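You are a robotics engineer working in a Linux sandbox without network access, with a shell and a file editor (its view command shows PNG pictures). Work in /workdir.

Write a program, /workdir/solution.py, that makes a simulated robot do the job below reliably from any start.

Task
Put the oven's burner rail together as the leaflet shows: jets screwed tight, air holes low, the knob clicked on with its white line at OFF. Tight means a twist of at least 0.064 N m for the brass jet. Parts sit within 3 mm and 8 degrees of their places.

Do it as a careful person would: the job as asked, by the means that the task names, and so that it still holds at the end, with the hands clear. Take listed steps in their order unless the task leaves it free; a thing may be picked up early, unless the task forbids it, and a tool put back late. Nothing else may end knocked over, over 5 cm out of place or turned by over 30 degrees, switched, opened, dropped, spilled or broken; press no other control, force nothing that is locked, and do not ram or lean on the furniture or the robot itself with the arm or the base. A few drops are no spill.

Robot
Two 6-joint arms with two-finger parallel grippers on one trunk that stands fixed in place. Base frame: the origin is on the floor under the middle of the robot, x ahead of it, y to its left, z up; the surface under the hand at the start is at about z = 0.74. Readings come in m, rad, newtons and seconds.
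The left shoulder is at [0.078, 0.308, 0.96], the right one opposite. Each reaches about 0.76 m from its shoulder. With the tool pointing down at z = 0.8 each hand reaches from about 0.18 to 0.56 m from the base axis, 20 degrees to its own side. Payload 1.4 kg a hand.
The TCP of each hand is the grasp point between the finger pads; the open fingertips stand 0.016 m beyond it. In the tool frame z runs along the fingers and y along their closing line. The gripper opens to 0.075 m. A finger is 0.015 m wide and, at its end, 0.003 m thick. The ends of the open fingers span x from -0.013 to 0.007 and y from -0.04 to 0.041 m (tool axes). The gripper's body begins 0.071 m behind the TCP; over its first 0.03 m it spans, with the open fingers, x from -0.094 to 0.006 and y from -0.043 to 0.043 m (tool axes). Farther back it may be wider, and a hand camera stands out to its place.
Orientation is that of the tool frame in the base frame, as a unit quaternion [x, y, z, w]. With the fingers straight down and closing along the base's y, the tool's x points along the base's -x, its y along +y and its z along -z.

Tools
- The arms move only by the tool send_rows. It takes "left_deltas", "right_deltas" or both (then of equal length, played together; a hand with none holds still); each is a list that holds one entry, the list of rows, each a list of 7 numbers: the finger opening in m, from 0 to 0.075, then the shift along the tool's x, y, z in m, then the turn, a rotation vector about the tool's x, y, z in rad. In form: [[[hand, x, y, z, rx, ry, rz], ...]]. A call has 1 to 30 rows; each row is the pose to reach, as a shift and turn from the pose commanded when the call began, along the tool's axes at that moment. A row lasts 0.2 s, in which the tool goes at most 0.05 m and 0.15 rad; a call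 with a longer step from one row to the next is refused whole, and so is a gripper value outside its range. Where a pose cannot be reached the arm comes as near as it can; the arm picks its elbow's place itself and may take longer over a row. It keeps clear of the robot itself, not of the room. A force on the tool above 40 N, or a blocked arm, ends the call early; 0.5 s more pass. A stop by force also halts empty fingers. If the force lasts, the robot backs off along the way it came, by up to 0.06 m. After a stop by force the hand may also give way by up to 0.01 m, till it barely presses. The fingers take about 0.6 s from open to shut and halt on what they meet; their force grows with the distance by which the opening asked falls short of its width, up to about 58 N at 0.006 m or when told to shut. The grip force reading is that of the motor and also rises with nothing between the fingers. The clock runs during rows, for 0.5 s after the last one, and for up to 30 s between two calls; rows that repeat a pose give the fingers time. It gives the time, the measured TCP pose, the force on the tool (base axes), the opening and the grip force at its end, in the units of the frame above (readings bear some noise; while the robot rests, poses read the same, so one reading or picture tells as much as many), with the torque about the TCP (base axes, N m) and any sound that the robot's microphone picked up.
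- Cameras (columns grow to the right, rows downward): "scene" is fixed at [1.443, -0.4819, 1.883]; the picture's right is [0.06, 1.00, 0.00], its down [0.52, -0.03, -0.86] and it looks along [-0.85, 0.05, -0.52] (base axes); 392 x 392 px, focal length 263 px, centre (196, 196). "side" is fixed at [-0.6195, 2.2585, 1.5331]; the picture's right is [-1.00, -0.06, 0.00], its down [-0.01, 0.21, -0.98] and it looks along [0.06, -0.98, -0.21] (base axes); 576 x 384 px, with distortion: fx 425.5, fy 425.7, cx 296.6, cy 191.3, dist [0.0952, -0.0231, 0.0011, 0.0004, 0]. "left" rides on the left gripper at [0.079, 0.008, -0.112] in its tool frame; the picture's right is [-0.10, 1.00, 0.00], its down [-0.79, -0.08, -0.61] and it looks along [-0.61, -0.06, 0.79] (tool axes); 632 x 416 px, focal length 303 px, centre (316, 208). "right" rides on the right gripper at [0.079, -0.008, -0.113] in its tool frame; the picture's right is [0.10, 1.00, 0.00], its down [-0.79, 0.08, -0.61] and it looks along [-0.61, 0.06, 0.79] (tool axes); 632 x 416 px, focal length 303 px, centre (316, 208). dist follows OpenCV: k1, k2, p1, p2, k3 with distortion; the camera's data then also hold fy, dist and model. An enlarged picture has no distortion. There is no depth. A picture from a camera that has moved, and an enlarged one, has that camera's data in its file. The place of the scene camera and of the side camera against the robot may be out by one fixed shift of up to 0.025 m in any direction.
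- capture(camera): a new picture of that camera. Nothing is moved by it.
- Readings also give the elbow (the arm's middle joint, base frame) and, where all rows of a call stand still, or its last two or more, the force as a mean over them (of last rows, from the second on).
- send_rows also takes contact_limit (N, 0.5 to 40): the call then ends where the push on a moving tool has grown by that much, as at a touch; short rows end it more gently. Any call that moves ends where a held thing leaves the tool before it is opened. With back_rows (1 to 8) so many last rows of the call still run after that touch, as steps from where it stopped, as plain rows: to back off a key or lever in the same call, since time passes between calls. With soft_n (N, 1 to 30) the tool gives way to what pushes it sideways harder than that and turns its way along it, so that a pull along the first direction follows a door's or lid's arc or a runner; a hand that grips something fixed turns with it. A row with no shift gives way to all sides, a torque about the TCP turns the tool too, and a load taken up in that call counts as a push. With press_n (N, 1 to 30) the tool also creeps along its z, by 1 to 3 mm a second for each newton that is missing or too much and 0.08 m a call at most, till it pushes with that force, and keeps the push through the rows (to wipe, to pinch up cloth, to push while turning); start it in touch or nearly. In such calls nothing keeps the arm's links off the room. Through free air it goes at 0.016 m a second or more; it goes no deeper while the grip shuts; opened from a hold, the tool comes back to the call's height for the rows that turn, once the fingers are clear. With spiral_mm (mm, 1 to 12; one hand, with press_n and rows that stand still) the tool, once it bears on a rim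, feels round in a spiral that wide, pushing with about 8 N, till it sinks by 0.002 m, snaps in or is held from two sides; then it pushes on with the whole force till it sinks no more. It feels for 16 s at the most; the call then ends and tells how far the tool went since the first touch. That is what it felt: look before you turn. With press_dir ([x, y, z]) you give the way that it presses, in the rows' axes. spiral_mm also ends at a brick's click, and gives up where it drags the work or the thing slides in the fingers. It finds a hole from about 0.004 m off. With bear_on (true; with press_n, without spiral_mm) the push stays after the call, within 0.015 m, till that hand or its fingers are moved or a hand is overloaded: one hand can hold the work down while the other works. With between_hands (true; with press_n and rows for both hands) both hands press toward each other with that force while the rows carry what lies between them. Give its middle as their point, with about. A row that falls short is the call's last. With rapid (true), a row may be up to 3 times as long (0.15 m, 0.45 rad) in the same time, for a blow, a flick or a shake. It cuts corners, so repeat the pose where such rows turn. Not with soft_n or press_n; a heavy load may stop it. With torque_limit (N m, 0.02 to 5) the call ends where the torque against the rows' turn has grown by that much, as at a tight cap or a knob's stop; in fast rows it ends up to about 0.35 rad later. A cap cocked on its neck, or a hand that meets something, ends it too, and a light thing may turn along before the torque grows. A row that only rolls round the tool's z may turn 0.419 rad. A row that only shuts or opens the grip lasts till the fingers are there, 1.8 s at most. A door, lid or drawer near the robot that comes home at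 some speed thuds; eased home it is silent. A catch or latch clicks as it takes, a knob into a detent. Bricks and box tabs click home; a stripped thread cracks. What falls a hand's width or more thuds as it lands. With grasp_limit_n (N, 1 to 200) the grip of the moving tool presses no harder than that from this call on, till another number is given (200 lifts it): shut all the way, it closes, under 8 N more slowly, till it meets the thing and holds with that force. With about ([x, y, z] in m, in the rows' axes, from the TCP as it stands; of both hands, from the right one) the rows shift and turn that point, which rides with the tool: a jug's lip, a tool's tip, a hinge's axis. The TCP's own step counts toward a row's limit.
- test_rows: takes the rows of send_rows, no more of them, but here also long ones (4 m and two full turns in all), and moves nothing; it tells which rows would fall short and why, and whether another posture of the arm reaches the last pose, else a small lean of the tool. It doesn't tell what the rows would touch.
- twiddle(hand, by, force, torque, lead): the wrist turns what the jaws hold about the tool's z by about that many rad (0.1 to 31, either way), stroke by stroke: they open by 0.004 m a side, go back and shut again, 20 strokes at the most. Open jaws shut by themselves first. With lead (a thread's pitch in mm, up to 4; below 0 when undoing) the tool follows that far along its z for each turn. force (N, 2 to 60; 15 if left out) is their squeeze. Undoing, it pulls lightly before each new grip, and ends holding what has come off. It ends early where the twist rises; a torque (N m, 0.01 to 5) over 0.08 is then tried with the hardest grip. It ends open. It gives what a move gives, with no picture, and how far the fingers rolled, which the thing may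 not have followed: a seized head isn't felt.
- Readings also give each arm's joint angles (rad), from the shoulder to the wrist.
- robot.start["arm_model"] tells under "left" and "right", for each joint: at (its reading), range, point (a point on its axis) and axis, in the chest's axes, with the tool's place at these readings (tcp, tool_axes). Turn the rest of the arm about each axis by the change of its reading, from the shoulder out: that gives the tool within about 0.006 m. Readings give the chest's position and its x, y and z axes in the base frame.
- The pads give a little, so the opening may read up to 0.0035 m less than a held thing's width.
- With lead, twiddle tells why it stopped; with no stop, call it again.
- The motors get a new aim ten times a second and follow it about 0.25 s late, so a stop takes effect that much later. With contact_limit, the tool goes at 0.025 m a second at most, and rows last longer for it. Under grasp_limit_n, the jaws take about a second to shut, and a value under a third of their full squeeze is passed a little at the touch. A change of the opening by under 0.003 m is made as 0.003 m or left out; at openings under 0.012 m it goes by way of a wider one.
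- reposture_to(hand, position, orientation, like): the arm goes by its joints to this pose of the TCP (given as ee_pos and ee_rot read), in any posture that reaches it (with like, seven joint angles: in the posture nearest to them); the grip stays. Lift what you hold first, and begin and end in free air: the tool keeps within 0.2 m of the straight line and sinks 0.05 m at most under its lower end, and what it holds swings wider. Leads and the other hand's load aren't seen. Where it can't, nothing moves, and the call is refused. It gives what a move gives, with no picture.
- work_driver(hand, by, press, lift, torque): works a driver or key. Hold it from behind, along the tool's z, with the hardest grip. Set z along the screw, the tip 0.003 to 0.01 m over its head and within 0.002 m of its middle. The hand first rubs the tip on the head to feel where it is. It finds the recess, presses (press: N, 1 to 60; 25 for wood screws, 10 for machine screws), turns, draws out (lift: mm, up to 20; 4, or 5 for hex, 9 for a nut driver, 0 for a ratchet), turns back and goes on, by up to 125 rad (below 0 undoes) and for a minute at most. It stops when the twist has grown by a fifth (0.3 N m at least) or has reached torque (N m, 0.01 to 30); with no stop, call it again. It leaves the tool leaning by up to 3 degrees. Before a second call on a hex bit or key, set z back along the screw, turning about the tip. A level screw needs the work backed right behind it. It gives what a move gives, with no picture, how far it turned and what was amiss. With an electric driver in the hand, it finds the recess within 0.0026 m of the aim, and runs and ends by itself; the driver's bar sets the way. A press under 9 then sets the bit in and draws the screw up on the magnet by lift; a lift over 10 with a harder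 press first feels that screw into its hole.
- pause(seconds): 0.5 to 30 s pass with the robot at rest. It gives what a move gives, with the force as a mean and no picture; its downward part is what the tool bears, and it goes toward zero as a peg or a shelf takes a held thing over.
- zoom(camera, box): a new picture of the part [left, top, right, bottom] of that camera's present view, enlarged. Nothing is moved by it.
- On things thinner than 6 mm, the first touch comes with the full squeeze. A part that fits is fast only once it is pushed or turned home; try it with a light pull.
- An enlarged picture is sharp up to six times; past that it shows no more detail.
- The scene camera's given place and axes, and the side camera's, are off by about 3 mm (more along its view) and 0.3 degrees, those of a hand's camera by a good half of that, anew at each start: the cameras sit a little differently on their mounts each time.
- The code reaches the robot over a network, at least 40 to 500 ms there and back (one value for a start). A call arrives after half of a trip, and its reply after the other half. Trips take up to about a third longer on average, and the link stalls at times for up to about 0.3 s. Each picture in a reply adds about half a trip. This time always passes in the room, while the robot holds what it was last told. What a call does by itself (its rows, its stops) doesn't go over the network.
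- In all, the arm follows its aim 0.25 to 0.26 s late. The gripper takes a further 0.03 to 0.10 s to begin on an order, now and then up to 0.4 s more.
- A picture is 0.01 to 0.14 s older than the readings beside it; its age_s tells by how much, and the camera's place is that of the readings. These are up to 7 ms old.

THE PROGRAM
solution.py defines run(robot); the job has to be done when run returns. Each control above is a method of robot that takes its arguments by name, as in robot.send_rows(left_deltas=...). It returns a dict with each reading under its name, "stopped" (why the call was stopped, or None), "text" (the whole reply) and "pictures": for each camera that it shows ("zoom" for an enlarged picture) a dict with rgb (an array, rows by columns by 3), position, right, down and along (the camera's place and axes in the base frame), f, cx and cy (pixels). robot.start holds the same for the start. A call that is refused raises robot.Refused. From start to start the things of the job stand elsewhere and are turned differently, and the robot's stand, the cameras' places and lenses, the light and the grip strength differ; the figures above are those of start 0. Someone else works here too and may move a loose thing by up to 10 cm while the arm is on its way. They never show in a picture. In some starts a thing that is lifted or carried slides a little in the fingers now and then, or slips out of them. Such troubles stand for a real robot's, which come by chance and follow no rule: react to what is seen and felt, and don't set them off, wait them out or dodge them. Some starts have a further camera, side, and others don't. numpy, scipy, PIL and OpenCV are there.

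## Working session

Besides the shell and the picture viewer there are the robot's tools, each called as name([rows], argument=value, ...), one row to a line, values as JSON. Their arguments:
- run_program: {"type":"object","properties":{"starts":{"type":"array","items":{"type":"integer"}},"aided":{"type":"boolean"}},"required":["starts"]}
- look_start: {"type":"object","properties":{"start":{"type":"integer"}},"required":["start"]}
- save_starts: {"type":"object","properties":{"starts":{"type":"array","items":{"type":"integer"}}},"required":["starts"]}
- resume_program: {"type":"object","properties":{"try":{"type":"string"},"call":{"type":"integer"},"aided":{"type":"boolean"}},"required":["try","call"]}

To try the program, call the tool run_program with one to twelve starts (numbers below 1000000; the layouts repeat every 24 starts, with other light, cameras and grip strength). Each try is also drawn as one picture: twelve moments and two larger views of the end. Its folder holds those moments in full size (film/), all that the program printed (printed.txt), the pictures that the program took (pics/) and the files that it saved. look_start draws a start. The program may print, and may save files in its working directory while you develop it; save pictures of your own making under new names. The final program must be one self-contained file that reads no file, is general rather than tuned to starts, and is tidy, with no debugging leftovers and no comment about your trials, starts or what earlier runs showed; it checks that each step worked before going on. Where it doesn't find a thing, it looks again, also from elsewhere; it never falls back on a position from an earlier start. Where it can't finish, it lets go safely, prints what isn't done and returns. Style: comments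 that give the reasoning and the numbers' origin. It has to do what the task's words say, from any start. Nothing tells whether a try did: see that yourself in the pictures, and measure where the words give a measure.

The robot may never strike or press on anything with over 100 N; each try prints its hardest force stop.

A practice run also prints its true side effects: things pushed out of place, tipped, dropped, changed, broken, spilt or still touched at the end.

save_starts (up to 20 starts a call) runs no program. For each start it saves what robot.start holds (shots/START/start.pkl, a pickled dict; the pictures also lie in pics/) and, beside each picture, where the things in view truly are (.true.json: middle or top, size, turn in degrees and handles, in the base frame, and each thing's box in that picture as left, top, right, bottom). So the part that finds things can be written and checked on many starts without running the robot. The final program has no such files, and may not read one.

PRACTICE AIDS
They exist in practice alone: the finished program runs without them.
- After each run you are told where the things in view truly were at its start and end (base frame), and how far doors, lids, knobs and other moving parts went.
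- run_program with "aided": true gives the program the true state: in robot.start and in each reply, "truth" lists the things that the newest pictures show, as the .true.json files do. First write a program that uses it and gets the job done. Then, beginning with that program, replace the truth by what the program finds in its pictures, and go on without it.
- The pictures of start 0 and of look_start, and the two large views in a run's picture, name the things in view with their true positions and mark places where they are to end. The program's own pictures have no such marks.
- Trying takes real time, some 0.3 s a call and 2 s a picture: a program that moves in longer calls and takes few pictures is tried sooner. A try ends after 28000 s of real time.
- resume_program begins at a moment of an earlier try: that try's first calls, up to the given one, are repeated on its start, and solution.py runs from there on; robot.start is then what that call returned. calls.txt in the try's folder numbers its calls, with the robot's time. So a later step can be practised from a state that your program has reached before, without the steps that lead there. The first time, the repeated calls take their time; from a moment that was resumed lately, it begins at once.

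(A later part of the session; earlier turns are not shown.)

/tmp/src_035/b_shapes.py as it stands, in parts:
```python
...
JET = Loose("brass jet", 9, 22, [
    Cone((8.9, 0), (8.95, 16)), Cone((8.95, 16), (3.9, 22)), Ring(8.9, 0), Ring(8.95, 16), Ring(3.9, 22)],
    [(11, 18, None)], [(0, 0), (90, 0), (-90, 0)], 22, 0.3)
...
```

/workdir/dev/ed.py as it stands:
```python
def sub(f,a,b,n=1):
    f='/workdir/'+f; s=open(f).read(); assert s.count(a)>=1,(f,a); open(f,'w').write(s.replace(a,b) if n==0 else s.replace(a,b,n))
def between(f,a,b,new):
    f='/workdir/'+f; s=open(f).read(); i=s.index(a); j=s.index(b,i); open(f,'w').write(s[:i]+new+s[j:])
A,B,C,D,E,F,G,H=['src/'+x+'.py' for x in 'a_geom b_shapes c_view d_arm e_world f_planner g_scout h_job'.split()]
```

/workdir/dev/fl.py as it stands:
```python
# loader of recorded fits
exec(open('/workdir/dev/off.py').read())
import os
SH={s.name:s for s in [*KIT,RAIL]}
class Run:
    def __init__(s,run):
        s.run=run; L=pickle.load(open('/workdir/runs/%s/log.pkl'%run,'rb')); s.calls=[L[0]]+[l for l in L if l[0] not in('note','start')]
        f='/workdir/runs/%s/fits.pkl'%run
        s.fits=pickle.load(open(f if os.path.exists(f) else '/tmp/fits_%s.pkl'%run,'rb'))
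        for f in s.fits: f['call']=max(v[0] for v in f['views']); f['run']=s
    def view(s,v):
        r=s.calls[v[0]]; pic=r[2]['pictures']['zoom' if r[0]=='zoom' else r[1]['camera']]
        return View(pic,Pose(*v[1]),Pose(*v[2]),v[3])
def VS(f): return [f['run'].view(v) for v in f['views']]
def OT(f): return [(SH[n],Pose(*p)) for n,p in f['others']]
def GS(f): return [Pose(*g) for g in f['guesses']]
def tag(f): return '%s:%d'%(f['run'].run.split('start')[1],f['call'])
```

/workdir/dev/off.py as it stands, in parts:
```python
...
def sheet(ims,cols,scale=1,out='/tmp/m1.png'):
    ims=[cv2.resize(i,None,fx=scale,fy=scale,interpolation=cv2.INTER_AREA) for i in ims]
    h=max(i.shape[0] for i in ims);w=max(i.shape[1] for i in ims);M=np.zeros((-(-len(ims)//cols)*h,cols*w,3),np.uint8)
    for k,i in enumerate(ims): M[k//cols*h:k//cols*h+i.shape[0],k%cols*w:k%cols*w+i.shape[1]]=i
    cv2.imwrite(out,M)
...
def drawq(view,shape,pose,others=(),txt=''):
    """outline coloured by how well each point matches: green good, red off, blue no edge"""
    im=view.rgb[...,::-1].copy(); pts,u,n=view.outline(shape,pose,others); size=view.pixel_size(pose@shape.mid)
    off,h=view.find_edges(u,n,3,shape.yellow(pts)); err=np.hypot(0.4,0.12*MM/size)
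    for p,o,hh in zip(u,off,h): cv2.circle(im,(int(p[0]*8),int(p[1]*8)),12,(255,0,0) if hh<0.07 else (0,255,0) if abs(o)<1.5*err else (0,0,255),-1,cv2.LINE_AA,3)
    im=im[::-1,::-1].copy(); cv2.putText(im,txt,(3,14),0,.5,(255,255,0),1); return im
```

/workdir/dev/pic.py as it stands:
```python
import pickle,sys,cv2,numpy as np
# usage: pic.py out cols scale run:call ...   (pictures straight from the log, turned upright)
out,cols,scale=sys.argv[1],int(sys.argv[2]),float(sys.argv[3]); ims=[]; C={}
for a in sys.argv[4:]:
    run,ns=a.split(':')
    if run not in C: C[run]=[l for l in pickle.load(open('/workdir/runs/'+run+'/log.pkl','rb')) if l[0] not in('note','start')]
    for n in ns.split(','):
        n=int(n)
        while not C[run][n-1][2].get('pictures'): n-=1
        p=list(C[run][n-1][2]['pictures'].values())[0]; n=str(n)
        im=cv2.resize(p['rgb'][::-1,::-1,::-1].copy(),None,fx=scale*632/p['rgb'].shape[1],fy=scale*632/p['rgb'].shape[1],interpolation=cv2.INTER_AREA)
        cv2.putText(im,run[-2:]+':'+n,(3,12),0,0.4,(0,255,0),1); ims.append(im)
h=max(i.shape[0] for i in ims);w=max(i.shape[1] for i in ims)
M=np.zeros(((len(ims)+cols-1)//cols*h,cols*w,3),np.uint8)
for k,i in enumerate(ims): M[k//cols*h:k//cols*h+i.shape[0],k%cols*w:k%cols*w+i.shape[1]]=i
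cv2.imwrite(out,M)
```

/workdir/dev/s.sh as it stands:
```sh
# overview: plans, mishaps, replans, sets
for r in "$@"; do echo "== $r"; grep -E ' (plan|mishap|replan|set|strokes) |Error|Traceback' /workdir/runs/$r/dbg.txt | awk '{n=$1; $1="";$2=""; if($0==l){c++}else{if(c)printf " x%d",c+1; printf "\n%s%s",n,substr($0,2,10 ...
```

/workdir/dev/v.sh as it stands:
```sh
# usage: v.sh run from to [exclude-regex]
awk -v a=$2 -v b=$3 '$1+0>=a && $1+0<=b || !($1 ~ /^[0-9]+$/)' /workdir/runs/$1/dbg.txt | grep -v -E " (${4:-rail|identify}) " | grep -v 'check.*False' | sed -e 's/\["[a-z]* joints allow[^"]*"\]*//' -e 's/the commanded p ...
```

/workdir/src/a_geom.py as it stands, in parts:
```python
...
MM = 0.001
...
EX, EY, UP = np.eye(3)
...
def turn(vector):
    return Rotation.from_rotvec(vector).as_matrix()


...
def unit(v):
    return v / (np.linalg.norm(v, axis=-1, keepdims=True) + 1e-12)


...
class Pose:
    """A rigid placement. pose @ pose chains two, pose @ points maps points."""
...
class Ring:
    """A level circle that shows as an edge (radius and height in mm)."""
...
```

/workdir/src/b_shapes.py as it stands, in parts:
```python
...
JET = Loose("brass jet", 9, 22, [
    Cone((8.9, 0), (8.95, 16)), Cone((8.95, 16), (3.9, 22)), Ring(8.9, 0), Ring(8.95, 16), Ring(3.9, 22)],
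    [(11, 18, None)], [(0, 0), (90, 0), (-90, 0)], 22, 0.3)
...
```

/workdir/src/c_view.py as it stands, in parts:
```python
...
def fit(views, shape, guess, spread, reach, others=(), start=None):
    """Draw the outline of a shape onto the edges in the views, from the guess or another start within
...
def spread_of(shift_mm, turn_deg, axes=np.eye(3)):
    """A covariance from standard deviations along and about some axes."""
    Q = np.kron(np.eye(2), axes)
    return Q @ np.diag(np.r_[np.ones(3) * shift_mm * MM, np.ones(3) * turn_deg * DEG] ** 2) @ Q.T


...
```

run_program(starts=[74,90,94,95,96,97,101,104,108,110,113,115], aided=true)

```text
start 74: the program ran to its end; ended at 1456 s after 611 calls; force stops 0; side effects: none; picture: runs/036_start74/film.png
truly, at the start (base frame, m): burner rail middle [0.517, 0.227, 0.763], turned 94.0 degrees; long mixer tube middle [0.299, 0.429, 0.777], turned 148.0 degrees; large burner head middle [0.29, 0.089, 0.753], turned 145.0 degrees; short mixer tube middle [0.28, 0.488, 0.765], turned 53.0 degrees; small burner head middle [0.482, 0.006, 0.753], turned 94.0 degrees; long mixer tube middle [0.396, 0.255, 0.777], turned -140.0 degrees; large burner head middle [0.358, -0.028, 0.753], turned -64.0 degrees; brass jet middle [0.357, 0.393, 0.749], turned 46.0 degrees; brass jet middle [0.292, 0.342, 0.749], turned -95.0 degrees; brass jet middle [0.291, 0.287, 0.749], turned 46.0 degrees; gas knob middle [0.342, 0.173, 0.753], turned -155.0 degrees; grill bar middle [0.365, 0.655, 0.75], turned -90.0 degrees; leaflet middle [0.709, 0.2, 0.873], turned -91.0 degrees
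truly, at the end (base frame, m): burner rail middle [0.517, 0.227, 0.763], turned 94.0 degrees; long mixer tube middle [0.481, 0.311, 0.815], turned 121.0 degrees; large burner head middle [0.482, 0.31, 0.854], turned -92.0 degrees; short mixer tube middle [0.486, 0.226, 0.803], turned -59.0 degrees; small burner head middle [0.485, 0.227, 0.829], turned 83.0 degrees; long mixer tube middle [0.493, 0.141, 0.815], turned -153.0 degrees; large burner head middle [0.492, 0.141, 0.854], turned 11.0 degrees; gas knob middle [0.55, 0.273, 0.783], turned 94.0 degrees; grill bar middle [0.365, 0.655, 0.75], turned -90.0 degrees; grill bar middle [0.365, 0.705, 0.75], turned -90.0 degrees; grill bar middle [0.365, 0.755, 0.75], turned -90.0 degrees; coal grate middle [0.561, 0.655, 0.751], turned -90.0 degrees; grease cup middle [0.35, 0.85, 0.758], turned -90.0 degrees
The burner rail is put together.
mem 367 mishaps 0 wall 2105 cpu 181

start 90: the program ran to its end; ended at 1889 s after 801 calls; force stops 0; side effects: none; picture: runs/036_start90/film.png
truly, at the start (base frame, m): burner rail middle [0.501, 0.023, 0.763], turned -96.0 degrees; long mixer tube middle [0.367, 0.266, 0.777], turned 160.0 degrees; large burner head middle [0.369, 0.088, 0.753], turned 104.0 degrees; short mixer tube middle [0.333, 0.158, 0.765], turned -8.0 degrees; small burner head middle [0.378, -0.299, 0.753], turned 170.0 degrees; long mixer tube middle [0.355, 0.337, 0.777], turned 144.0 degrees; large burner head middle [0.302, -0.2, 0.753], turned -172.0 degrees; brass jet middle [0.29, 0.17, 0.749], turned -40.0 degrees; brass jet middle [0.276, 0.047, 0.749], turned -39.0 degrees; brass jet middle [0.383, -0.034, 0.749], turned -59.0 degrees; gas knob middle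 [0.308, -0.024, 0.753], turned 66.0 degrees
truly, at the end (base frame, m): burner rail middle [0.501, 0.024, 0.763], turned -96.0 degrees; long mixer tube middle [0.539, 0.105, 0.815], turned 149.0 degrees; large burner head middle [0.539, 0.105, 0.854], turned 82.0 degrees; short mixer tube middle [0.53, 0.02, 0.803], turned 81.0 degrees; small burner head middle [0.53, 0.02, 0.829], turned 104.0 degrees; long mixer tube middle [0.522, -0.065, 0.815], turned 163.0 degrees; large burner head middle [0.521, -0.064, 0.854], turned -103.0 degrees; brass jet middle [0.522, -0.065, 0.789], turned -81.0 degrees; brass jet middle [0.54, 0.104, 0.789], turned 143.0 degrees; brass jet middle [0.531, 0.02, 0.789], turned -83.0 degrees; gas knob middle [0.461, -0.015, 0.783], turned -96.0 degrees; grill bar middle [0.365, 0.505, 0.75], turned -90.0 degrees; grill bar middle [0.365, 0.455, 0.75], turned -90.0 degrees; grill bar middle [0.365, 0.555, 0.75], turned -90.0 degrees; grease cup middle [0.35, 0.65, 0.758], turned -90.0 degrees; grease gutter middle [0.285, 0.75, 0.748], turned -90.0 degrees
The burner rail is put together.
mem 368 mishaps 3 wall 2906 cpu 263

start 94: the program ran to its end; ended at 1687 s after 674 calls; force stops 0; side effects: none; picture: runs/036_start94/film.png
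truly, at the start (base frame, m): burner rail middle [0.549, 0.167, 0.763], turned -87.0 degrees; long mixer tube middle [0.378, 0.473, 0.777], turned 163.0 degrees; large burner head middle [0.571, -0.085, 0.753], turned 50.0 degrees; short mixer tube middle [0.405, 0.338, 0.765], turned 57.0 degrees; small burner head middle [0.381, -0.138, 0.753], turned -119.0 degrees; long mixer tube middle [0.434, 0.22, 0.777], turned -95.0 degrees; large burner head middle [0.422, -0.021, 0.753], turned 158.0 degrees; brass jet middle [0.35, 0.136, 0.749], turned 169.0 degrees; brass jet middle [0.446, 0.162, 0.749], turned 20.0 degrees; brass jet middle [0.399, 0.176, 0.749], turned 100.0 degrees; gas knob middle [0.418, 0.077, 0.753], turned -172.0 degrees; grill bar middle [0.415, 0.555, 0.75], turned -90.0 degrees; leaflet middle [0.743, 0.197, 0.873], turned -88.0 degrees; grill bar middle [0.415, 0.605, 0.75], turned -90.0 degrees
truly, at the end (base frame, m): burner rail middle [0.549, 0.167, 0.763], turned -87.0 degrees; long mixer tube middle [0.584, 0.084, 0.815], turned 106.0 degrees; large burner head middle [0.583, 0.084, 0.854], turned 53.0 degrees; short mixer tube middle [0.578, 0.169, 0.803], turned 44.0 degrees; small burner head middle [0.578, 0.168, 0.829], turned -55.0 degrees; long mixer tube middle [0.574, 0.253, 0.815], turned -88.0 degrees; large burner head middle [0.574, 0.253, 0.854], turned -169.0 degrees; gas knob middle [0.516, 0.122, 0.783], turned -86.0 degrees; grill bar middle [0.415, 0.555, 0.75], turned -90.0 degrees; grill bar middle [0.415, 0.605, 0.75], turned -90.0 degrees; grill bar middle [0.415, 0.655, 0.75], turned -90.0 degrees; grease cup middle [0.4, 0.75, 0.758], turned -90.0 degrees; grease gutter middle [0.335, 0.85, 0.748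], turned -90.0 degrees
The burner rail is put together.
mem 371 mishaps 0 wall 2534 cpu 257

start 95: the program ran to its end; ended at 1920 s after 731 calls; force stops 0; side effects: none; picture: runs/036_start95/film.png
truly, at the start (base frame, m): burner rail middle [0.488, 0.224, 0.763], turned -73.0 degrees; long mixer tube middle [0.58, 0.436, 0.777], turned 61.0 degrees; large burner head middle [0.296, 0.019, 0.753], turned -82.0 degrees; short mixer tube middle [0.38, 0.492, 0.765], turned -130.0 degrees; small burner head middle [0.303, -0.071, 0.753], turned -146.0 degrees; long mixer tube middle [0.276, 0.352, 0.777], turned 40.0 degrees; large burner head middle [0.521, -0.021, 0.753], turned 7.0 degrees; brass jet middle [0.338, 0.33, 0.749], turned -139.0 degrees; brass jet middle [0.304, 0.24, 0.749], turned -20.0 degrees; brass jet middle [0.349, 0.282, 0.749], turned 150.0 degrees; gas knob middle [0.304, 0.105, 0.753], turned -3.0 degrees; leaflet middle [0.713, 0.203, 0.873], turned -91.0 degrees; grill bar middle [0.365, 0.655, 0.75], turned -90.0 degrees
truly, at the end (base frame, m): burner rail middle [0.487, 0.224, 0.763], turned -73.0 degrees; long mixer tube middle [0.492, 0.314, 0.815], turned 46.0 degrees; large burner head middle [0.542, 0.15, 0.854], turned 38.0 degrees; short mixer tube middle [0.515, 0.232, 0.803], turned -160.0 degrees; small burner head middle [0.516, 0.232, 0.829], turned -24.0 degrees; long mixer tube middle [0.541, 0.151, 0.815], turned -79.0 degrees; large burner head middle [0.491, 0.314, 0.854], turned 35.0 degrees; brass jet middle [0.492, 0.314, 0.789], turned 91.0 degrees; gas knob middle [0.465, 0.173, 0.783], turned -72.0 degrees; grill bar middle [0.365, 0.655, 0.75], turned -90.0 degrees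; grill bar middle [0.365, 0.705, 0.75], turned -90.0 degrees; grill bar middle [0.365, 0.755, 0.75], turned -90.0 degrees; grease cup middle [0.35, 0.85, 0.758], turned -90.0 degrees; coal grate middle [0.561, 0.655, 0.751], turned -90.0 degrees
truly, parts that move: mailer tuck flap turns from 90 (shut) to 0 (open) degrees: -0 at the start, -0 to -0 on the way, -0 at the end
The burner rail is put together.
mem 373 mishaps 1 wall 2845 cpu 232

start 96: the program ran to its end; ended at 2096 s after 801 calls; force stops 0; side effects: none; picture: runs/036_start96/film.png
truly, at the start (base frame, m): burner rail middle [0.495, 0.022, 0.763], turned -95.0 degrees; long mixer tube middle [0.425, 0.328, 0.777], turned -103.0 degrees; large burner head middle [0.506, -0.181, 0.753], turned -34.0 degrees; short mixer tube middle [0.314, 0.103, 0.765], turned 172.0 degrees; small burner head middle [0.32, -0.107, 0.753], turned -139.0 degrees; long mixer tube middle [0.334, 0.275, 0.777], turned 107.0 degrees; large burner head middle [0.424, -0.285, 0.753], turned 118.0 degrees; brass jet middle [0.387, 0.069, 0.749], turned -63.0 degrees; brass jet middle [0.334, 0.005, 0.749], turned 71.0 degrees; brass jet middle [0.369, 0.113, 0.749], turned 5.0 degrees; gas knob middle [0.25, 0.064, 0.753], turned -151.0 degrees; grill bar middle [0.365, 0.455, 0.75], turned -90.0 degrees; grill bar middle [0.365, 0.505, 0.75], turned -90.0 degrees; grill bar middle [0.365, 0.555, 0.75], turned -90.0 degrees; grease cup middle [0.35, 0.65, 0.758], turned -90.0 degrees; coal grate middle [0.561, 0.455, 0.751], turned -90.0 degrees
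truly, at the end (base frame, m): burner rail middle [0.495, 0.022, 0.763], turned -95.0 degrees; long mixer tube middle [0.532, 0.103, 0.815], turned -126.0 degrees; large burner head middle [0.533, 0.104, 0.854], turned -12.0 degrees; short mixer tube middle [0.524, 0.018, 0.803], turned 175.0 degrees; small burner head middle [0.524, 0.018, 0.829], turned 134.0 degrees; long mixer tube middle [0.517, -0.066, 0.815], turned 145.0 degrees; large burner head middle [0.516, -0.066, 0.854], turned 141.0 degrees; gas knob middle [0.455, -0.017, 0.783], turned -95.0 degrees; grill bar middle [0.365, 0.505, 0.75], turned -90.0 degrees; grill bar middle [0.365, 0.555, 0.75], turned -90.0 degrees; grill bar middle [0.365, 0.455, 0.75], turned -90.0 degrees; grease cup middle [0.35, 0.65, 0.758], turned -90.0 degrees; grease gutter middle [0.285, 0.75, 0.748], turned -90.0 degrees; coal grate middle [0.561, 0.455, 0.751], turned -90.0 degrees; table grill middle [0.501, 0.75, 0.792], turned -90.0 degrees
The burner rail is put together.
mem 376 mishaps 4 wall 2999 cpu 248

start 97: the program ran to its end; ended at 1738 s after 716 calls; force stops 1, the hardest at 40 N; side effects: none; picture: runs/036_start97/film.png
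truly, at the start (base frame, m): burner rail middle [0.536, 0.1, 0.763], turned -88.0 degrees; long mixer tube middle [0.302, 0.366, 0.777], turned 57.0 degrees; large burner head middle [0.362, -0.05, 0.753], turned 6.0 degrees; short mixer tube middle [0.411, 0.258, 0.765], turned 165.0 degrees; small burner head middle [0.37, 0.039, 0.753], turned -16.0 degrees; long mixer tube middle [0.595, 0.324, 0.777], turned -77.0 degrees; large burner head middle [0.502, -0.123, 0.753], turned 69.0 degrees; brass jet middle [0.391, 0.312, 0.749], turned -109.0 degrees; brass jet middle [0.339, 0.146, 0.749], turned 172.0 degrees; brass jet middle [0.391, 0.174, 0.749], turned -94.0 degrees; gas knob middle [0.391, 0.106, 0.753], turned -103.0 degrees; grill bar middle [0.415, 0.555, 0.75], turned -90.0 degrees; leaflet middle [0.745, 0.096, 0.873], turned -94.0 degrees
truly, at the end (base frame, m): burner rail middle [0.536, 0.1, 0.763], turned -88.0 degrees; long mixer tube middle [0.569, 0.015, 0.815], turned 104.0 degrees; large burner head middle [0.563, 0.185, 0.854], turned 82.0 degrees; short mixer tube middle [0.565, 0.1, 0.803], turned 149.0 degrees; small burner head middle [0.566, 0.1, 0.829], turned 59.0 degrees; long mixer tube middle [0.563, 0.185, 0.815], turned -90.0 degrees; large burner head middle [0.568, 0.015, 0.854], turned 85.0 degrees; brass jet middle [0.566, 0.1, 0.789], turned -67.0 degrees; gas knob middle [0.501, 0.056, 0.783], turned -88.0 degrees; grill bar middle [0.415, 0.555, 0.75], turned -90.0 degrees; grill bar middle [0.415, 0.605, 0.75], turned -90.0 degrees; grill bar middle [0.415, 0.655, 0.75], turned -90.0 degrees; grease cup middle [0.4, 0.75, 0.758], turned -90.0 degrees; grease gutter middle [0.335, 0.85, 0.748], turned -90.0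 degrees
The burner rail is put together.
mem 371 mishaps 1 wall 2670 cpu 274

start 101: the program ran to its end; ended at 2112 s after 812 calls; force stops 1, the hardest at 40 N; side effects: none; picture: runs/036_start101/film.png
truly, at the start (base frame, m): burner rail middle [0.472, 0.124, 0.763], turned -88.0 degrees; long mixer tube middle [0.285, 0.27, 0.777], turned 107.0 degrees; large burner head middle [0.31, -0.149, 0.753], turned 152.0 degrees; short mixer tube middle [0.353, 0.346, 0.765], turned 169.0 degrees; small burner head middle [0.34, -0.066, 0.753], turned -19.0 degrees; long mixer tube middle [0.486, 0.401, 0.777], turned -58.0 degrees; large burner head middle [0.49, -0.087, 0.753], turned 90.0 degrees; brass jet middle [0.234, 0.171, 0.749], turned -97.0 degrees; brass jet middle [0.3, 0.211, 0.749], turned -157.0 degrees; brass jet middle [0.353, 0.066, 0.749], turned 78.0 degrees; gas knob middle [0.226, -0.093, 0.753], turned -75.0 degrees; leaflet middle [0.666, 0.178, 0.873], turned -91.0 degrees
truly, at the end (base frame, m): burner rail middle [0.472, 0.125, 0.763], turned -88.0 degrees; long mixer tube middle [0.505, 0.04, 0.815], turned -13.0 degrees; large burner head middle [0.505, 0.04, 0.854], turned -118.0 degrees; short mixer tube middle [0.501, 0.125, 0.803], turned 137.0 degrees; small burner head middle [0.502, 0.125, 0.829], turned 40.0 degrees; long mixer tube middle [0.498, 0.21, 0.815], turned -90.0 degrees; large burner head middle [0.498, 0.21, 0.854], turned 77.0 degrees; gas knob middle [0.437, 0.08, 0.783], turned -88.0 degrees; grill bar middle [0.315, 0.555, 0.75], turned -90.0 degrees; grill bar middle [0.315, 0.605, 0.75], turned -90.0 degrees; grill bar middle [0.315, 0.655, 0.75], turned -90.0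 degrees; grease cup middle [0.3, 0.75, 0.758], turned -90.0 degrees; coal grate middle [0.511, 0.555, 0.751], turned -90.0 degrees; grease gutter middle [0.235, 0.85, 0.748], turned -90.0 degrees
The burner rail is put together.
mem 378 mishaps 2 wall 2978 cpu 297

start 104: the program ran to its end; ended at 1966 s after 778 calls; force stops 1, the hardest at 40 N; side effects: none; picture: runs/036_start104/film.png
truly, at the start (base frame, m): burner rail middle [0.501, 0.158, 0.763], turned -97.0 degrees; long mixer tube middle [0.346, 0.546, 0.777], turned 156.0 degrees; large burner head middle [0.333, 0.137, 0.753], turned 121.0 degrees; short mixer tube middle [0.312, 0.214, 0.765], turned 29.0 degrees; small burner head middle [0.379, -0.131, 0.753], turned 56.0 degrees; long mixer tube middle [0.385, 0.475, 0.777], turned -72.0 degrees; large burner head middle [0.498, -0.091, 0.753], turned -141.0 degrees; brass jet middle [0.379, 0.304, 0.749], turned 94.0 degrees; brass jet middle [0.377, 0.207, 0.749], turned 109.0 degrees; brass jet middle [0.254, 0.23, 0.749], turned -132.0 degrees; gas knob middle [0.384, -0.033, 0.753], turned -59.0 degrees; leaflet middle [0.717, 0.129, 0.873], turned -89.0 degrees; grill bar middle [0.365, 0.605, 0.75], turned -90.0 degrees
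truly, at the end (base frame, m): burner rail middle [0.501, 0.158, 0.763], turned -97.0 degrees; long mixer tube middle [0.521, 0.069, 0.815], turned 88.0 degrees; large burner head middle [0.541, 0.237, 0.854], turned 144.0 degrees; short mixer tube middle [0.53, 0.154, 0.803], turned -71.0 degrees; small burner head middle [0.531, 0.154, 0.829], turned 64.0 degrees; long mixer tube middle [0.541, 0.238, 0.815], turned -110.0 degrees; large burner head middle [0.52, 0.069, 0.854], turned -118.0 degrees; gas knob middle [0.46, 0.119, 0.783], turned -97.0 degrees; grill bar middle [0.365, 0.605, 0.75], turned -90.0 degrees; grill bar middle [0.365, 0.655, 0.75], turned -90.0 degrees; grill bar middle [0.365, 0.705, 0.75], turned -90.0 degrees; grease cup middle [0.35, 0.8, 0.758], turned -90.0 degrees; coal grate middle [0.561, 0.605, 0.751], turned -90.0 degrees
The burner rail is put together.
mem 370 mishaps 2 wall 2749 cpu 258

start 108: the program ran to its end; ended at 2123 s after 791 calls; force stops 0; side effects: none; picture: runs/036_start108/film.png
truly, at the start (base frame, m): burner rail middle [0.491, 0.23, 0.763], turned -94.0 degrees; long mixer tube middle [0.401, 0.489, 0.777], turned -141.0 degrees; large burner head middle [0.509, -0.154, 0.753], turned 4.0 degrees; short mixer tube middle [0.33, 0.151, 0.765], turned 77.0 degrees; small burner head middle [0.385, -0.095, 0.753], turned 31.0 degrees; long mixer tube middle [0.297, 0.396, 0.777], turned 50.0 degrees; large burner head middle [0.311, -0.008, 0.753], turned -93.0 degrees; brass jet middle [0.303, 0.33, 0.749], turned 110.0 degrees; brass jet middle [0.347, 0.095, 0.749], turned 89.0 degrees; brass jet middle [0.346, 0.208, 0.749], turned -151.0 degrees; gas knob middle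 [0.273, 0.117, 0.753], turned 12.0 degrees; leaflet middle [0.718, 0.149, 0.873], turned -91.0 degrees
truly, at the end (base frame, m): burner rail middle [0.491, 0.23, 0.763], turned -94.0 degrees; long mixer tube middle [0.401, 0.489, 0.777], turned -141.0 degrees; large burner head middle [0.509, -0.154, 0.753], turned 4.0 degrees; short mixer tube middle [0.33, 0.151, 0.765], turned 77.0 degrees; small burner head middle [0.385, -0.095, 0.753], turned 31.0 degrees; long mixer tube middle [0.297, 0.396, 0.777], turned 50.0 degrees; large burner head middle [0.311, -0.008, 0.753], turned -93.0 degrees; brass jet middle [0.303, 0.33, 0.749], turned 110.0 degrees; brass jet middle [0.4, 0.042, 0.751], turned 164.0 degrees; gas knob middle [0.273, 0.117, 0.753], turned 12.0 degrees; grill bar middle [0.365, 0.605, 0.75], turned -90.0 degrees; grill bar middle [0.365, 0.655, 0.75], turned -90.0 degrees; grill bar middle [0.365, 0.705, 0.75], turned -90.0 degrees; grease cup middle [0.35, 0.8, 0.758], turned -90.0 degrees; coal grate middle [0.561, 0.605, 0.751], turned -90.0 degrees
Stopped: no way was found. Not done: first jet, middle jet, last jet, first mixer tube, middle mixer tube, last mixer tube, first burner head, middle burner head, last burner head, knob.
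mem 379 mishaps 17 wall 3333 cpu 294

start 110: the program ran to its end; ended at 2209 s after 816 calls; force stops 0; side effects: none; picture: runs/036_start110/film.png
truly, at the start (base frame, m): burner rail middle [0.45, 0.215, 0.763], turned -91.0 degrees; long mixer tube middle [0.397, 0.456, 0.777], turned -22.0 degrees; large burner head middle [0.279, -0.063, 0.753], turned -166.0 degrees; short mixer tube middle [0.34, 0.141, 0.765], turned -93.0 degrees; small burner head middle [0.317, -0.156, 0.753], turned 19.0 degrees; long mixer tube middle [0.225, 0.279, 0.777], turned -70.0 degrees; large burner head middle [0.484, -0.061, 0.753], turned 62.0 degrees; brass jet middle [0.347, 0.393, 0.749], turned -2.0 degrees; brass jet middle [0.302, 0.242, 0.749], turned -7.0 degrees; brass jet middle [0.349, 0.226, 0.749], turned -136.0 degrees; gas knob middle [0.247, 0.137, 0.753], turned -61.0 degrees; leaflet middle [0.651, 0.2, 0.873], turned -88.0 degrees
truly, at the end (base frame, m): burner rail middle [0.45, 0.215, 0.763], turned -91.0 degrees; long mixer tube middle [0.483, 0.299, 0.815], turned -121.0 degrees; large burner head middle [0.478, 0.128, 0.854], turned 101.0 degrees; short mixer tube middle [0.479, 0.214, 0.803], turned -64.0 degrees; small burner head middle [0.48, 0.215, 0.829], turned -178.0 degrees; long mixer tube middle [0.478, 0.128, 0.815], turned -123.0 degrees; large burner head middle [0.483, 0.299, 0.854], turned 129.0 degrees; brass jet middle [0.48, 0.214, 0.789], turned 119.0 degrees; brass jet middle [0.482, 0.299, 0.789], turned 29.0 degrees; gas knob middle [0.413, 0.173, 0.783], turned -91.0 degrees; grill bar middle [0.315, 0.605, 0.75], turned -90.0 degrees; grill bar middle [0.315, 0.655, 0.75], turned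 -90.0 degrees; grill bar middle [0.315, 0.705, 0.75], turned -90.0 degrees; grease cup middle [0.3, 0.8, 0.758], turned -90.0 degrees; coal grate middle [0.511, 0.605, 0.751], turned -90.0 degrees; grease gutter middle [0.235, 0.9, 0.748], turned -90.0 degrees
The burner rail is put together.
mem 385 mishaps 6 wall 3082 cpu 250

start 113: the program ran to its end; ended at 1636 s after 702 calls; force stops 0; side effects: none; picture: runs/036_start113/film.png
truly, at the start (base frame, m): burner rail middle [0.609, 0.179, 0.763], turned -98.0 degrees; long mixer tube middle [0.683, 0.426, 0.777], turned 93.0 degrees; large burner head middle [0.453, -0.046, 0.753], turned -54.0 degrees; short mixer tube middle [0.558, 0.396, 0.765], turned -96.0 degrees; small burner head middle [0.377, 0.09, 0.753], turned 155.0 degrees; long mixer tube middle [0.443, 0.506, 0.777], turned 94.0 degrees; large burner head middle [0.598, -0.075, 0.753], turned 38.0 degrees; brass jet middle [0.415, 0.216, 0.749], turned -130.0 degrees; brass jet middle [0.472, 0.229, 0.749], turned 9.0 degrees; brass jet middle [0.489, 0.024, 0.751], turned -120.0 degrees; gas knob middle [0.49, 0.142, 0.753], turned 174.0 degrees; grill bar middle [0.465, 0.605, 0.75], turned -90.0 degrees
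truly, at the end (base frame, m): burner rail middle [0.609, 0.179, 0.763], turned -98.0 degrees; long mixer tube middle [0.627, 0.09, 0.815], turned 52.0 degrees; large burner head middle [0.65, 0.26, 0.854], turned -62.0 degrees; short mixer tube middle [0.638, 0.175, 0.803], turned -122.0 degrees; small burner head middle [0.638, 0.175, 0.829], turned -137.0 degrees; long mixer tube middle [0.649, 0.259, 0.815], turned 57.0 degrees; large burner head middle [0.627, 0.091, 0.854], turned 46.0 degrees; gas knob middle [0.568, 0.141, 0.783], turned -97.0 degrees; grill bar middle [0.465, 0.605, 0.75], turned -90.0 degrees; grill bar middle [0.465, 0.655, 0.75], turned -90.0 degrees; grill bar middle [0.465, 0.705, 0.75], turned -90.0 degrees; grease cup middle [0.45, 0.8, 0.758], turned -90.0 degrees
The burner rail is put together.
mem 374 mishaps 0 wall 2389 cpu 235

start 115: the program ran to its end; ended at 1728 s after 698 calls; force stops 0; side effects: none; picture: runs/036_start115/film.png
truly, at the start (base frame, m): burner rail middle [0.54, 0.251, 0.763], turned -82.0 degrees; long mixer tube middle [0.402, 0.507, 0.777], turned 33.0 degrees; large burner head middle [0.33, 0.333, 0.753], turned 162.0 degrees; short mixer tube middle [0.583, 0.462, 0.765], turned 56.0 degrees; small burner head middle [0.388, 0.065, 0.753], turned 68.0 degrees; long mixer tube middle [0.426, 0.457, 0.777], turned 158.0 degrees; large burner head middle [0.58, -0.025, 0.753], turned 113.0 degrees; brass jet middle [0.426, 0.278, 0.749], turned 52.0 degrees; brass jet middle [0.34, 0.25, 0.749], turned 126.0 degrees; brass jet middle [0.383, 0.197, 0.749], turned 175.0 degrees; gas knob middle [0.349, 0.152, 0.753], turned 83.0 degrees; grill bar middle [0.415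, 0.655, 0.75], turned -90.0 degrees
truly, at the end (base frame, m): burner rail middle [0.54, 0.251, 0.763], turned -82.0 degrees; long mixer tube middle [0.558, 0.338, 0.815], turned -49.0 degrees; large burner head middle [0.559, 0.339, 0.854], turned -96.0 degrees; short mixer tube middle [0.569, 0.255, 0.803], turned 35.0 degrees; small burner head middle [0.57, 0.255, 0.829], turned 107.0 degrees; long mixer tube middle [0.581, 0.17, 0.815], turned 122.0 degrees; large burner head middle [0.58, 0.17, 0.854], turned 136.0 degrees; gas knob middle [0.51, 0.203, 0.783], turned -82.0 degrees; grill bar middle [0.415, 0.655, 0.75], turned -90.0 degrees; grill bar middle [0.415, 0.705, 0.75], turned -90.0 degrees; grill bar middle [0.415, 0.755, 0.75], turned -90.0 degrees; grease cup middle [0.4, 0.85, 0.758], turned -90.0 degrees
The burner rail is put together.
mem 375 mishaps 1 wall 2557 cpu 269
```

```bash
cd /workdir; T=70 sh dev/s.sh 036_start108; for s in 90 95 96 97 101 104 110 115; do echo == $s; grep mishap runs/036_start$s/dbg.txt | cut -c1-130; done
```

```text
== 036_start108

45 plan L brje [345,97,760] az-91 t35 w18
57 mishap the fingers didn't close on the brass jet as planned
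58 plan L brje [345,95,762] az-91 t35 w18
63 replan [0. 0. 0.] [0. 0. 0.]
63 plan R brje [330,28,763] az86 t35 w18
74 set [365,55,762] az-45 t-38 el90
84 plan L brje [363,60,766] az-30 t20 w18
138 mishap the first jet didn't go on x3
223 set [378,399,763] az30 t20 el90
232 plan L brje [378,398,767] az30 t20 w18
283 mishap the first jet didn't go on x3
366 set [357,277,761] az45 t20 el90
375 plan L brje [359,281,767] az45 t-0 w18
422 mishap the first jet didn't go on
447 mishap the first jet has slipped in the fingers
489 mishap the first jet didn't go on
490 set [460,437,761] az-90 t-10 el90
499 plan L brje [458,436,763] az45 t35 w18
549 mishap the first jet didn't go on
578 mishap the brass jet doesn't show in the fingers
623 mishap the first jet didn't go on
624 set [378,334,759] az75 t35 el90
633 plan L brje [380,337,766] az-75 t-10 w18
680 mishap the first jet didn't go on x3
760 set [337,442,758] az120 t-10 el90
769 plan L brje [334,442,762] az-45 t45 w18
780 mishap no way was found
781 set [396,41,762] az-30 t28 el90
== 90
495 1236s mishap the middle mixer tube may be the wrong way round
538 1322s mishap the middle mixer tube may be the wrong way round
566 1386s mishap stopped in row 7 (right hand): the held thing left the tool; the commanded pose is now the measured one
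== 95
194 521s mishap the arm fell short
== 96
502 1388s mishap stopped in row 3 (left hand): the held thing left the tool; the commanded pose is now the measured one
636 1698s mishap stopped in row 3 (right hand): the held thing left the tool; the commanded pose is now the measured one
723 1905s mishap the fingers didn't close on the gas knob as planned
741 1951s mishap the way to the knob's seat has changed
== 97
165 430s mishap stopped in row 6 (right hand): the force on the tool passed its limit at 40 N (the readings are from after the sto
== 101
405 1132s mishap stopped in row 10 (left hand): the force on the tool passed its limit at 40 N (the readings are from after the st
695 1842s mishap no hand can get at the large burner head
== 104
316 840s mishap the arm fell short
469 1282s mishap stopped in row 4 (left hand): the force on the tool passed its limit at 40 N (the readings are from after the sto
== 110
349 987s mishap the way to the last jet's seat has changed
437 1264s mishap stopped in row 5 (left hand): the held thing left the tool; the commanded pose is now the measured one
480 1358s mishap stopped in row 3 (left hand): the held thing left the tool; the commanded pose is now the measured one
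558 1532s mishap the arm fell short
615 1675s mishap stopped in row 6 (left hand): the held thing left the tool; the commanded pose is now the measured one
761 2072s mishap the arm fell short
== 115
644 1604s mishap the fingers didn't close on the gas knob as planned
```

```bash
cd /workdir; W=150 sh dev/v.sh 036_start108 45 140 'identify|vote'; python3 dev/pic.py /tmp/a.png 3 0.6 036_start108:100,105,108,111,117,121
```

```text
45 70s rail 0.84 n44
45 70s plan left brje [345.3,97.1,760.6] az-91 t35 w18
49 106s rail 0.00 n0
51 114s settle [0.3,-0.2,-0.6] w-0.05 op36
52 114s check brje 0.77 n123 [345.5,90.4,751.2] el-1 (True,) true[347.0,95.0,749.0] y89 t90
54 121s settle [-2.2,0.9,-0.7] w0.13 op36
55 123s grip 0.0 0.0
57 126s mishap the fingers didn't close on the brass jet as planned
58 128s plan left brje [345.7,95.7,762.8] az-91 t35 w18
61 161s rail 0.00 n0
62 161s check brje 0.19 n112 [331.8,66.8,755.3] el-0 (True,) true[332.0,44.0,749.0] y177 t90
63 161s replan [0. 0. 0.] [0. 0. 0.]
63 161s plan right brje [330.0,28.1,763.6] az86 t35 w18
67 198s rail 0.73 n181
69 206s settle [-0.8,-1.9,-0.7] w0.54 op36
70 206s check brje 0.65 n99 [330.9,38.6,749.6] el-1 (True,) true[332.0,44.0,749.0] y177 t90
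72 213s settle [-0.8,-0.9,-1.7] w-0.01 op36
73 215s grip 17.1 36.2
74 216s set [365.9,55.1,762.2] az-45 t-38 el90
78 234s settle [0.3,0.4,-2.5] w0.55 op17
79 234s hold 0.62 change [-0.4,2.2,-0.7] [-0.1,-0.0,-0.1] at [-9.0,1.5,17.2]
80 239s at [2.4,1.9,3.8] [1.3,-0.3,0.0] F[-5.0,-2.6,0.3] T[0.1,-0.03,0.04] op17.1  
84 244s check brje 0.69 n84 [366.0,59.0,755.8] el89 (True,) true[366.0,58.0,751.0] y-18 t180
84 244s plan left brje [363.7,60.3,766.6] az-30 t20 w18
88 258s rail 0.77 n156
90 266s settle [1.3,-1.0,1.1] w-0.13 op36
91 266s check brje 0.74 n127 [363.7,56.7,757.6] el89 (True,) true[366.0,58.0,751.0] y-18 t180
93 273s settle [0.7,-0.3,1.0] w-0.23 op36
94 275s grip 16.7 36.2
98 287s settle [-1.2,-0.1,-1.3] w1.01 op17
100 287s hold 0.55 change [0.3,-0.2,0.2] [0.2,0.2,-0.1] at [6.5,-0.4,22.1]
100 287s rail 0.83 n398
102 296s settle [0.7,0.5,0.4] w0.53 op17
104 296s hold 0.65 change [0.1,0.0,-0.2] [0.0,0.0,-0.0] at [6.7,-0.4,21.9]
104 296s rail 0.83 n394
106 304s settle [0.9,0.3,0.5] w0.27 op16
107 311s at [3.6,0.9,10.1] [-0.2,-1.3,-0.1] F[-2.1,0.8,2.6] T[0.02,0.03,0.01] op16.3  
110 312s hold 0.62 change [-0.1,-0.0,0.2] [-0.1,0.1,0.0] at [6.6,-0.4,22.1]
110 312s rail 0.80 n406
110 312s seated first jet [5.1,0.5,10.8]
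113 323s settle [0.4,-0.0,1.1] w-0.07 op16
114 330s at [3.3,0.4,10.6] [-0.1,-1.7,-0.2] F[-3.3,0.5,2.7] T[0.03,-0.02,-0.05] op16.3  
117 331s hold 0.62 change [0.1,0.1,-0.3] [0.0,-0.0,-0.0] at [6.7,-0.3,21.8]
117 331s rail 0.79 n403
117 331s seated first jet [4.2,1.3,11.1]
120 342s settle [0.1,-1.5,1.8] w0.04 op16
122 348s settle [1.5,0.5,1.5] w-0.01 op16
124 354s settle [-0.2,0.2,1.5] w-0.38 op16
125 361s at [2.3,1.4,10.9] [-0.1,-1.3,0.0] F[-6.2,-0.5,2.0] T[0.0,0.01,0.0] op16.3  
128 362s hold 0.62 change [-0.0,0.0,0.1] [-0.1,0.3,0.1] at [6.7,-0.3,22.0]
128 362s rail 0.81 n396
128 362s seated first jet [3.5,0.0,10.9]
131 373s settle [0.9,0.9,1.1] w-0.26 op16
133 379s settle [0.1,0.1,1.5] w-0.46 op16
134 385s at [4.0,1.2,10.9] [-0.2,-1.6,-0.0] F[-3.3,0.7,3.9] T[0.02,-0.01,0.02] op16.3  
137 387s hold 0.62 change [-0.0,-0.1,0.0] [0.1,0.0,-0.0] at [6.7,-0.3,22.0]
137 387s rail 0.80 n404
137 387s seated first jet [5.2,1.3,10.9]
138 391s mishap the first jet didn't go on
```

View /tmp/a.png

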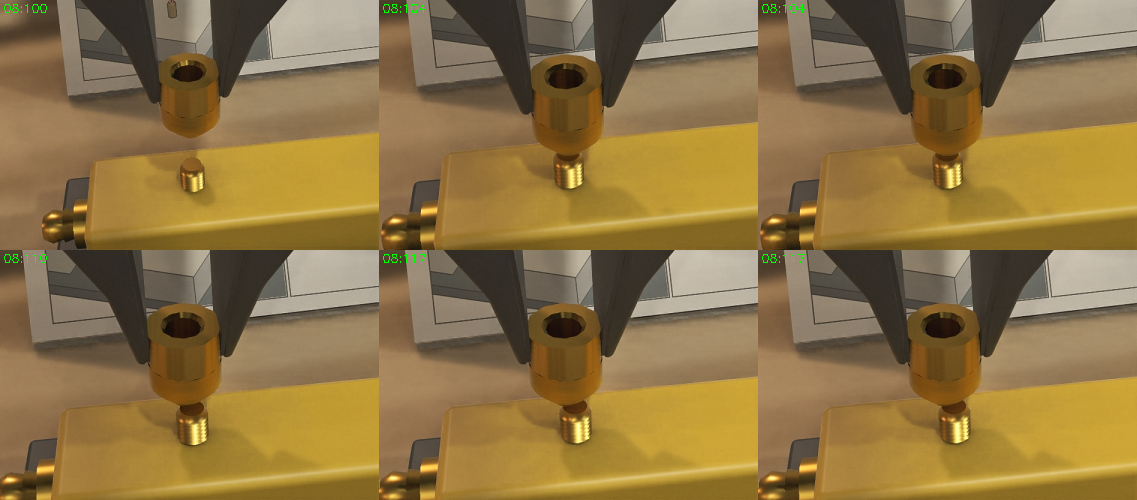

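```bash
cd /workdir; W=150 sh dev/v.sh 036_start108 62 63 'rail'; cat > dev/t29.py <<'E'
exec(open('/workdir/dev/fl.py').read())
R=Run('036_start108'); ims=[]
for f in R.fits:
    if f['call'] in(52,63,70,79,84,91) and f['shape']=='brass jet' and f['match']>0.5 and VS(f)[0].f>320 and (not ims or ims[-1][0]!=f['call']):
        V=VS(f)[0]; ims.append((f['call'],drawq(V,JET,Pose(*f['pose']),OT(f),'%d %.2f'%(f['call'],f['match']))))
sheet([i for _,i in ims],3,0.7)
E
python3 dev/t29.py
```

```text
62 161s check brje 0.19 n112 [331.8,66.8,755.3] el-0 (True,) true[332.0,44.0,749.0] y177 t90
63 161s identify brje 0.71 n65 [330.3,33.4,751.9] el-0  true[332.0,44.0,749.0] y177 t90
63 161s vote brje 1
63 161s replan [0. 0. 0.] [0. 0. 0.]
63 161s plan right brje [330.0,28.1,763.6] az86 t35 w18
```

View /tmp/m1.png

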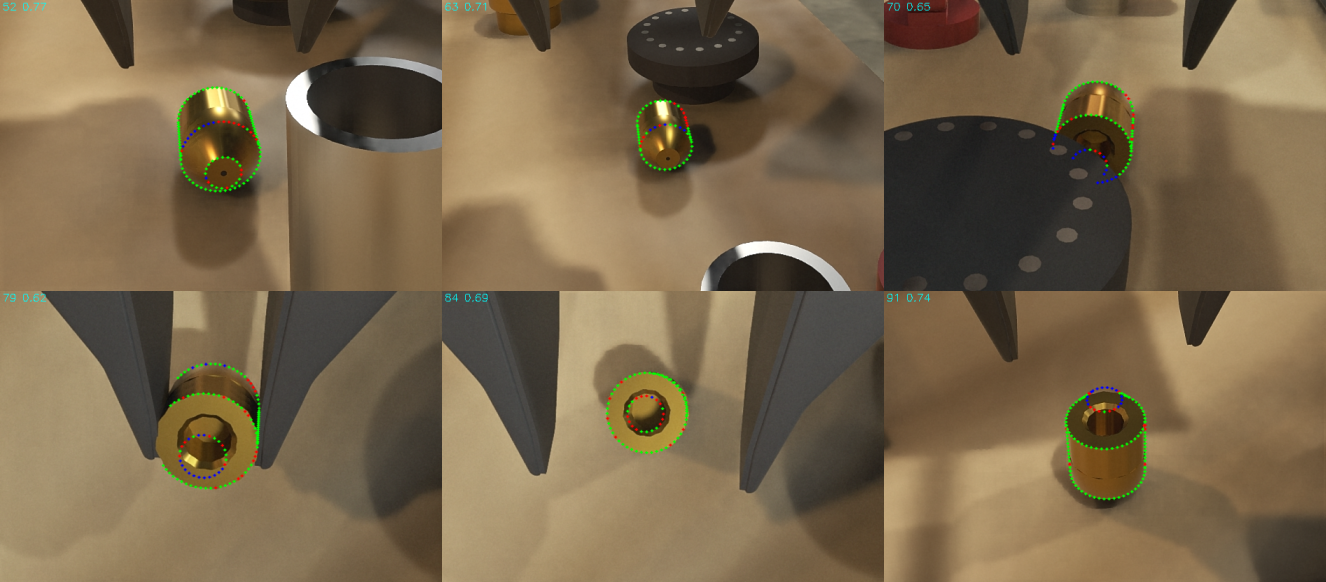

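```bash
cd /workdir; python3 - <<'E'
exec(open('/workdir/dev/ed.py').read())
sub(B,"Ring(8.9, 0), Ring(8.95, 16), Ring(3.9, 22)],","Ring(4.9, 0), Ring(8.9, 0), Ring(8.95, 16), Ring(3.9, 22)],")
E
cat > dev/t30.py <<'E'
exec(open('/workdir/dev/fl.py').read())
FL=Pose(UP*16*MM,turn(EX*np.pi)); D=collections.defaultdict(list); ims=[]
for run in sys.argv[1:]:
    R=Run(run); by={}
    for f in R.fits:
        if f['shape']=='brass jet' and f['by'] in('check','identify','measure_hold') and f['match']>0.5:
            k=f['call'],f['by']
            if k not in by or f['match']>by[k]['match']: by[k]=f
    for f in by.values():
        V=VS(f)[0]
        if V.f<320: continue
        p=Pose(*f['pose']); ot=OT(f); sp=spread_of(2,2)
        a=fit([V],JET,p,sp,1.0*MM,ot); b=fit([V],JET,p@FL,sp,1.0*MM,ot)
        ang=np.degrees(np.arccos(p.R[:,2]@unit(V.eye.p-p.p)))
        D[f['by'],int(ang//30)*30].append((round(a.match-b.match,2),round(a.match,2),tag(f)))
    del R
for k in sorted(D):
    v=sorted(D[k]); print(k,len(v),'med',v[len(v)//2][0],' '.join('%.2f(%.2f %s)'%x for x in v[:4]))
E
export OMP_NUM_THREADS=1; (python3 dev/t30.py 036_start108 > /tmp/o1.txt &); python3 dev/t30.py 036_start{74,90,94,95,96,97,101,104,110,113,115} 035_start{75,78,82,85}; cat /tmp/o1.txt
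```

```text
('check', 0) 57 med 0.18 0.09(0.75 90:58) 0.09(0.77 78:47) 0.10(0.74 101:47) 0.12(0.77 115:323)
('check', 30) 85 med 0.18 0.08(0.56 104:66) 0.09(0.69 104:202) 0.09(0.77 101:190) 0.11(0.66 74:274)
('check', 60) 20 med 0.22 0.15(0.71 113:182) 0.17(0.72 110:310) 0.17(0.72 95:49) 0.19(0.69 85:335)
('check', 90) 3 med 0.17 0.15(0.78 101:331) 0.17(0.73 110:303) 0.23(0.78 110:290)
('check', 120) 15 med 0.07 -0.02(0.75 96:303) 0.04(0.72 110:162) 0.05(0.71 85:197) 0.05(0.78 115:155)
('identify', 0) 1 med 0.16 0.16(0.76 95:66)
('identify', 30) 6 med 0.2 -0.16(0.57 90:5) 0.17(0.71 101:165) 0.19(0.74 113:9) 0.20(0.66 101:16)
('identify', 60) 22 med 0.21 -0.12(0.51 90:27) 0.17(0.65 74:22) 0.17(0.66 95:17) 0.18(0.75 101:15)
('identify', 90) 19 med 0.19 0.08(0.68 85:7) 0.10(0.68 113:153) 0.11(0.73 110:14) 0.16(0.64 74:23)
('identify', 120) 4 med 0.09 0.05(0.77 90:28) 0.06(0.69 78:8) 0.09(0.77 96:17) 0.14(0.66 90:26)
('measure_hold', 0) 41 med 0.17 0.00(0.58 110:371) 0.02(0.65 82:60) 0.05(0.59 110:349) 0.05(0.59 110:355)
('measure_hold', 30) 131 med 0.21 0.10(0.58 82:200) 0.10(0.66 101:179) 0.11(0.67 90:315) 0.11(0.73 115:87)
('measure_hold', 60) 33 med 0.26 0.11(0.56 82:92) 0.18(0.71 113:61) 0.18(0.72 113:221) 0.19(0.72 113:71)
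('measure_hold', 90) 1 med 0.23 0.23(0.77 110:298)
('measure_hold', 120) 8 med 0.04 0.01(0.77 115:163) 0.01(0.77 96:312) 0.02(0.76 113:171) 0.03(0.71 85:324)
('check', 0) 5 med 0.04 -0.00(0.65 108:381) 0.03(0.64 108:499) 0.04(0.64 108:639) 0.07(0.72 108:84)
('check', 30) 9 med -0.08 -0.15(0.62 108:505) -0.13(0.59 108:633) -0.11(0.65 108:790) -0.08(0.70 108:232)
('check', 60) 1 med -0.24 -0.24(0.58 108:776)
('identify', 30) 1 med 0.19 0.19(0.72 108:16)
('identify', 60) 2 med 0.23 0.20(0.76 108:15) 0.23(0.76 108:24)
('identify', 90) 1 med -0.13 -0.13(0.56 108:14)
('identify', 120) 1 med -0.09 -0.09(0.61 108:63)
('measure_hold', 0) 30 med 0.03 -0.02(0.59 108:465) -0.02(0.69 108:453) -0.02(0.70 108:457) -0.01(0.67 108:440)
('measure_hold', 30) 45 med -0.19 -0.26(0.59 108:290) -0.25(0.58 108:300) -0.24(0.50 108:370) -0.24(0.56 108:350)
('measure_hold', 60) 5 med -0.26 -0.31(0.50 108:514) -0.27(0.53 108:584) -0.26(0.52 108:540) -0.25(0.52 108:548)
('measure_hold', 90) 1 med 0.04 0.04(0.54 108:610)
```

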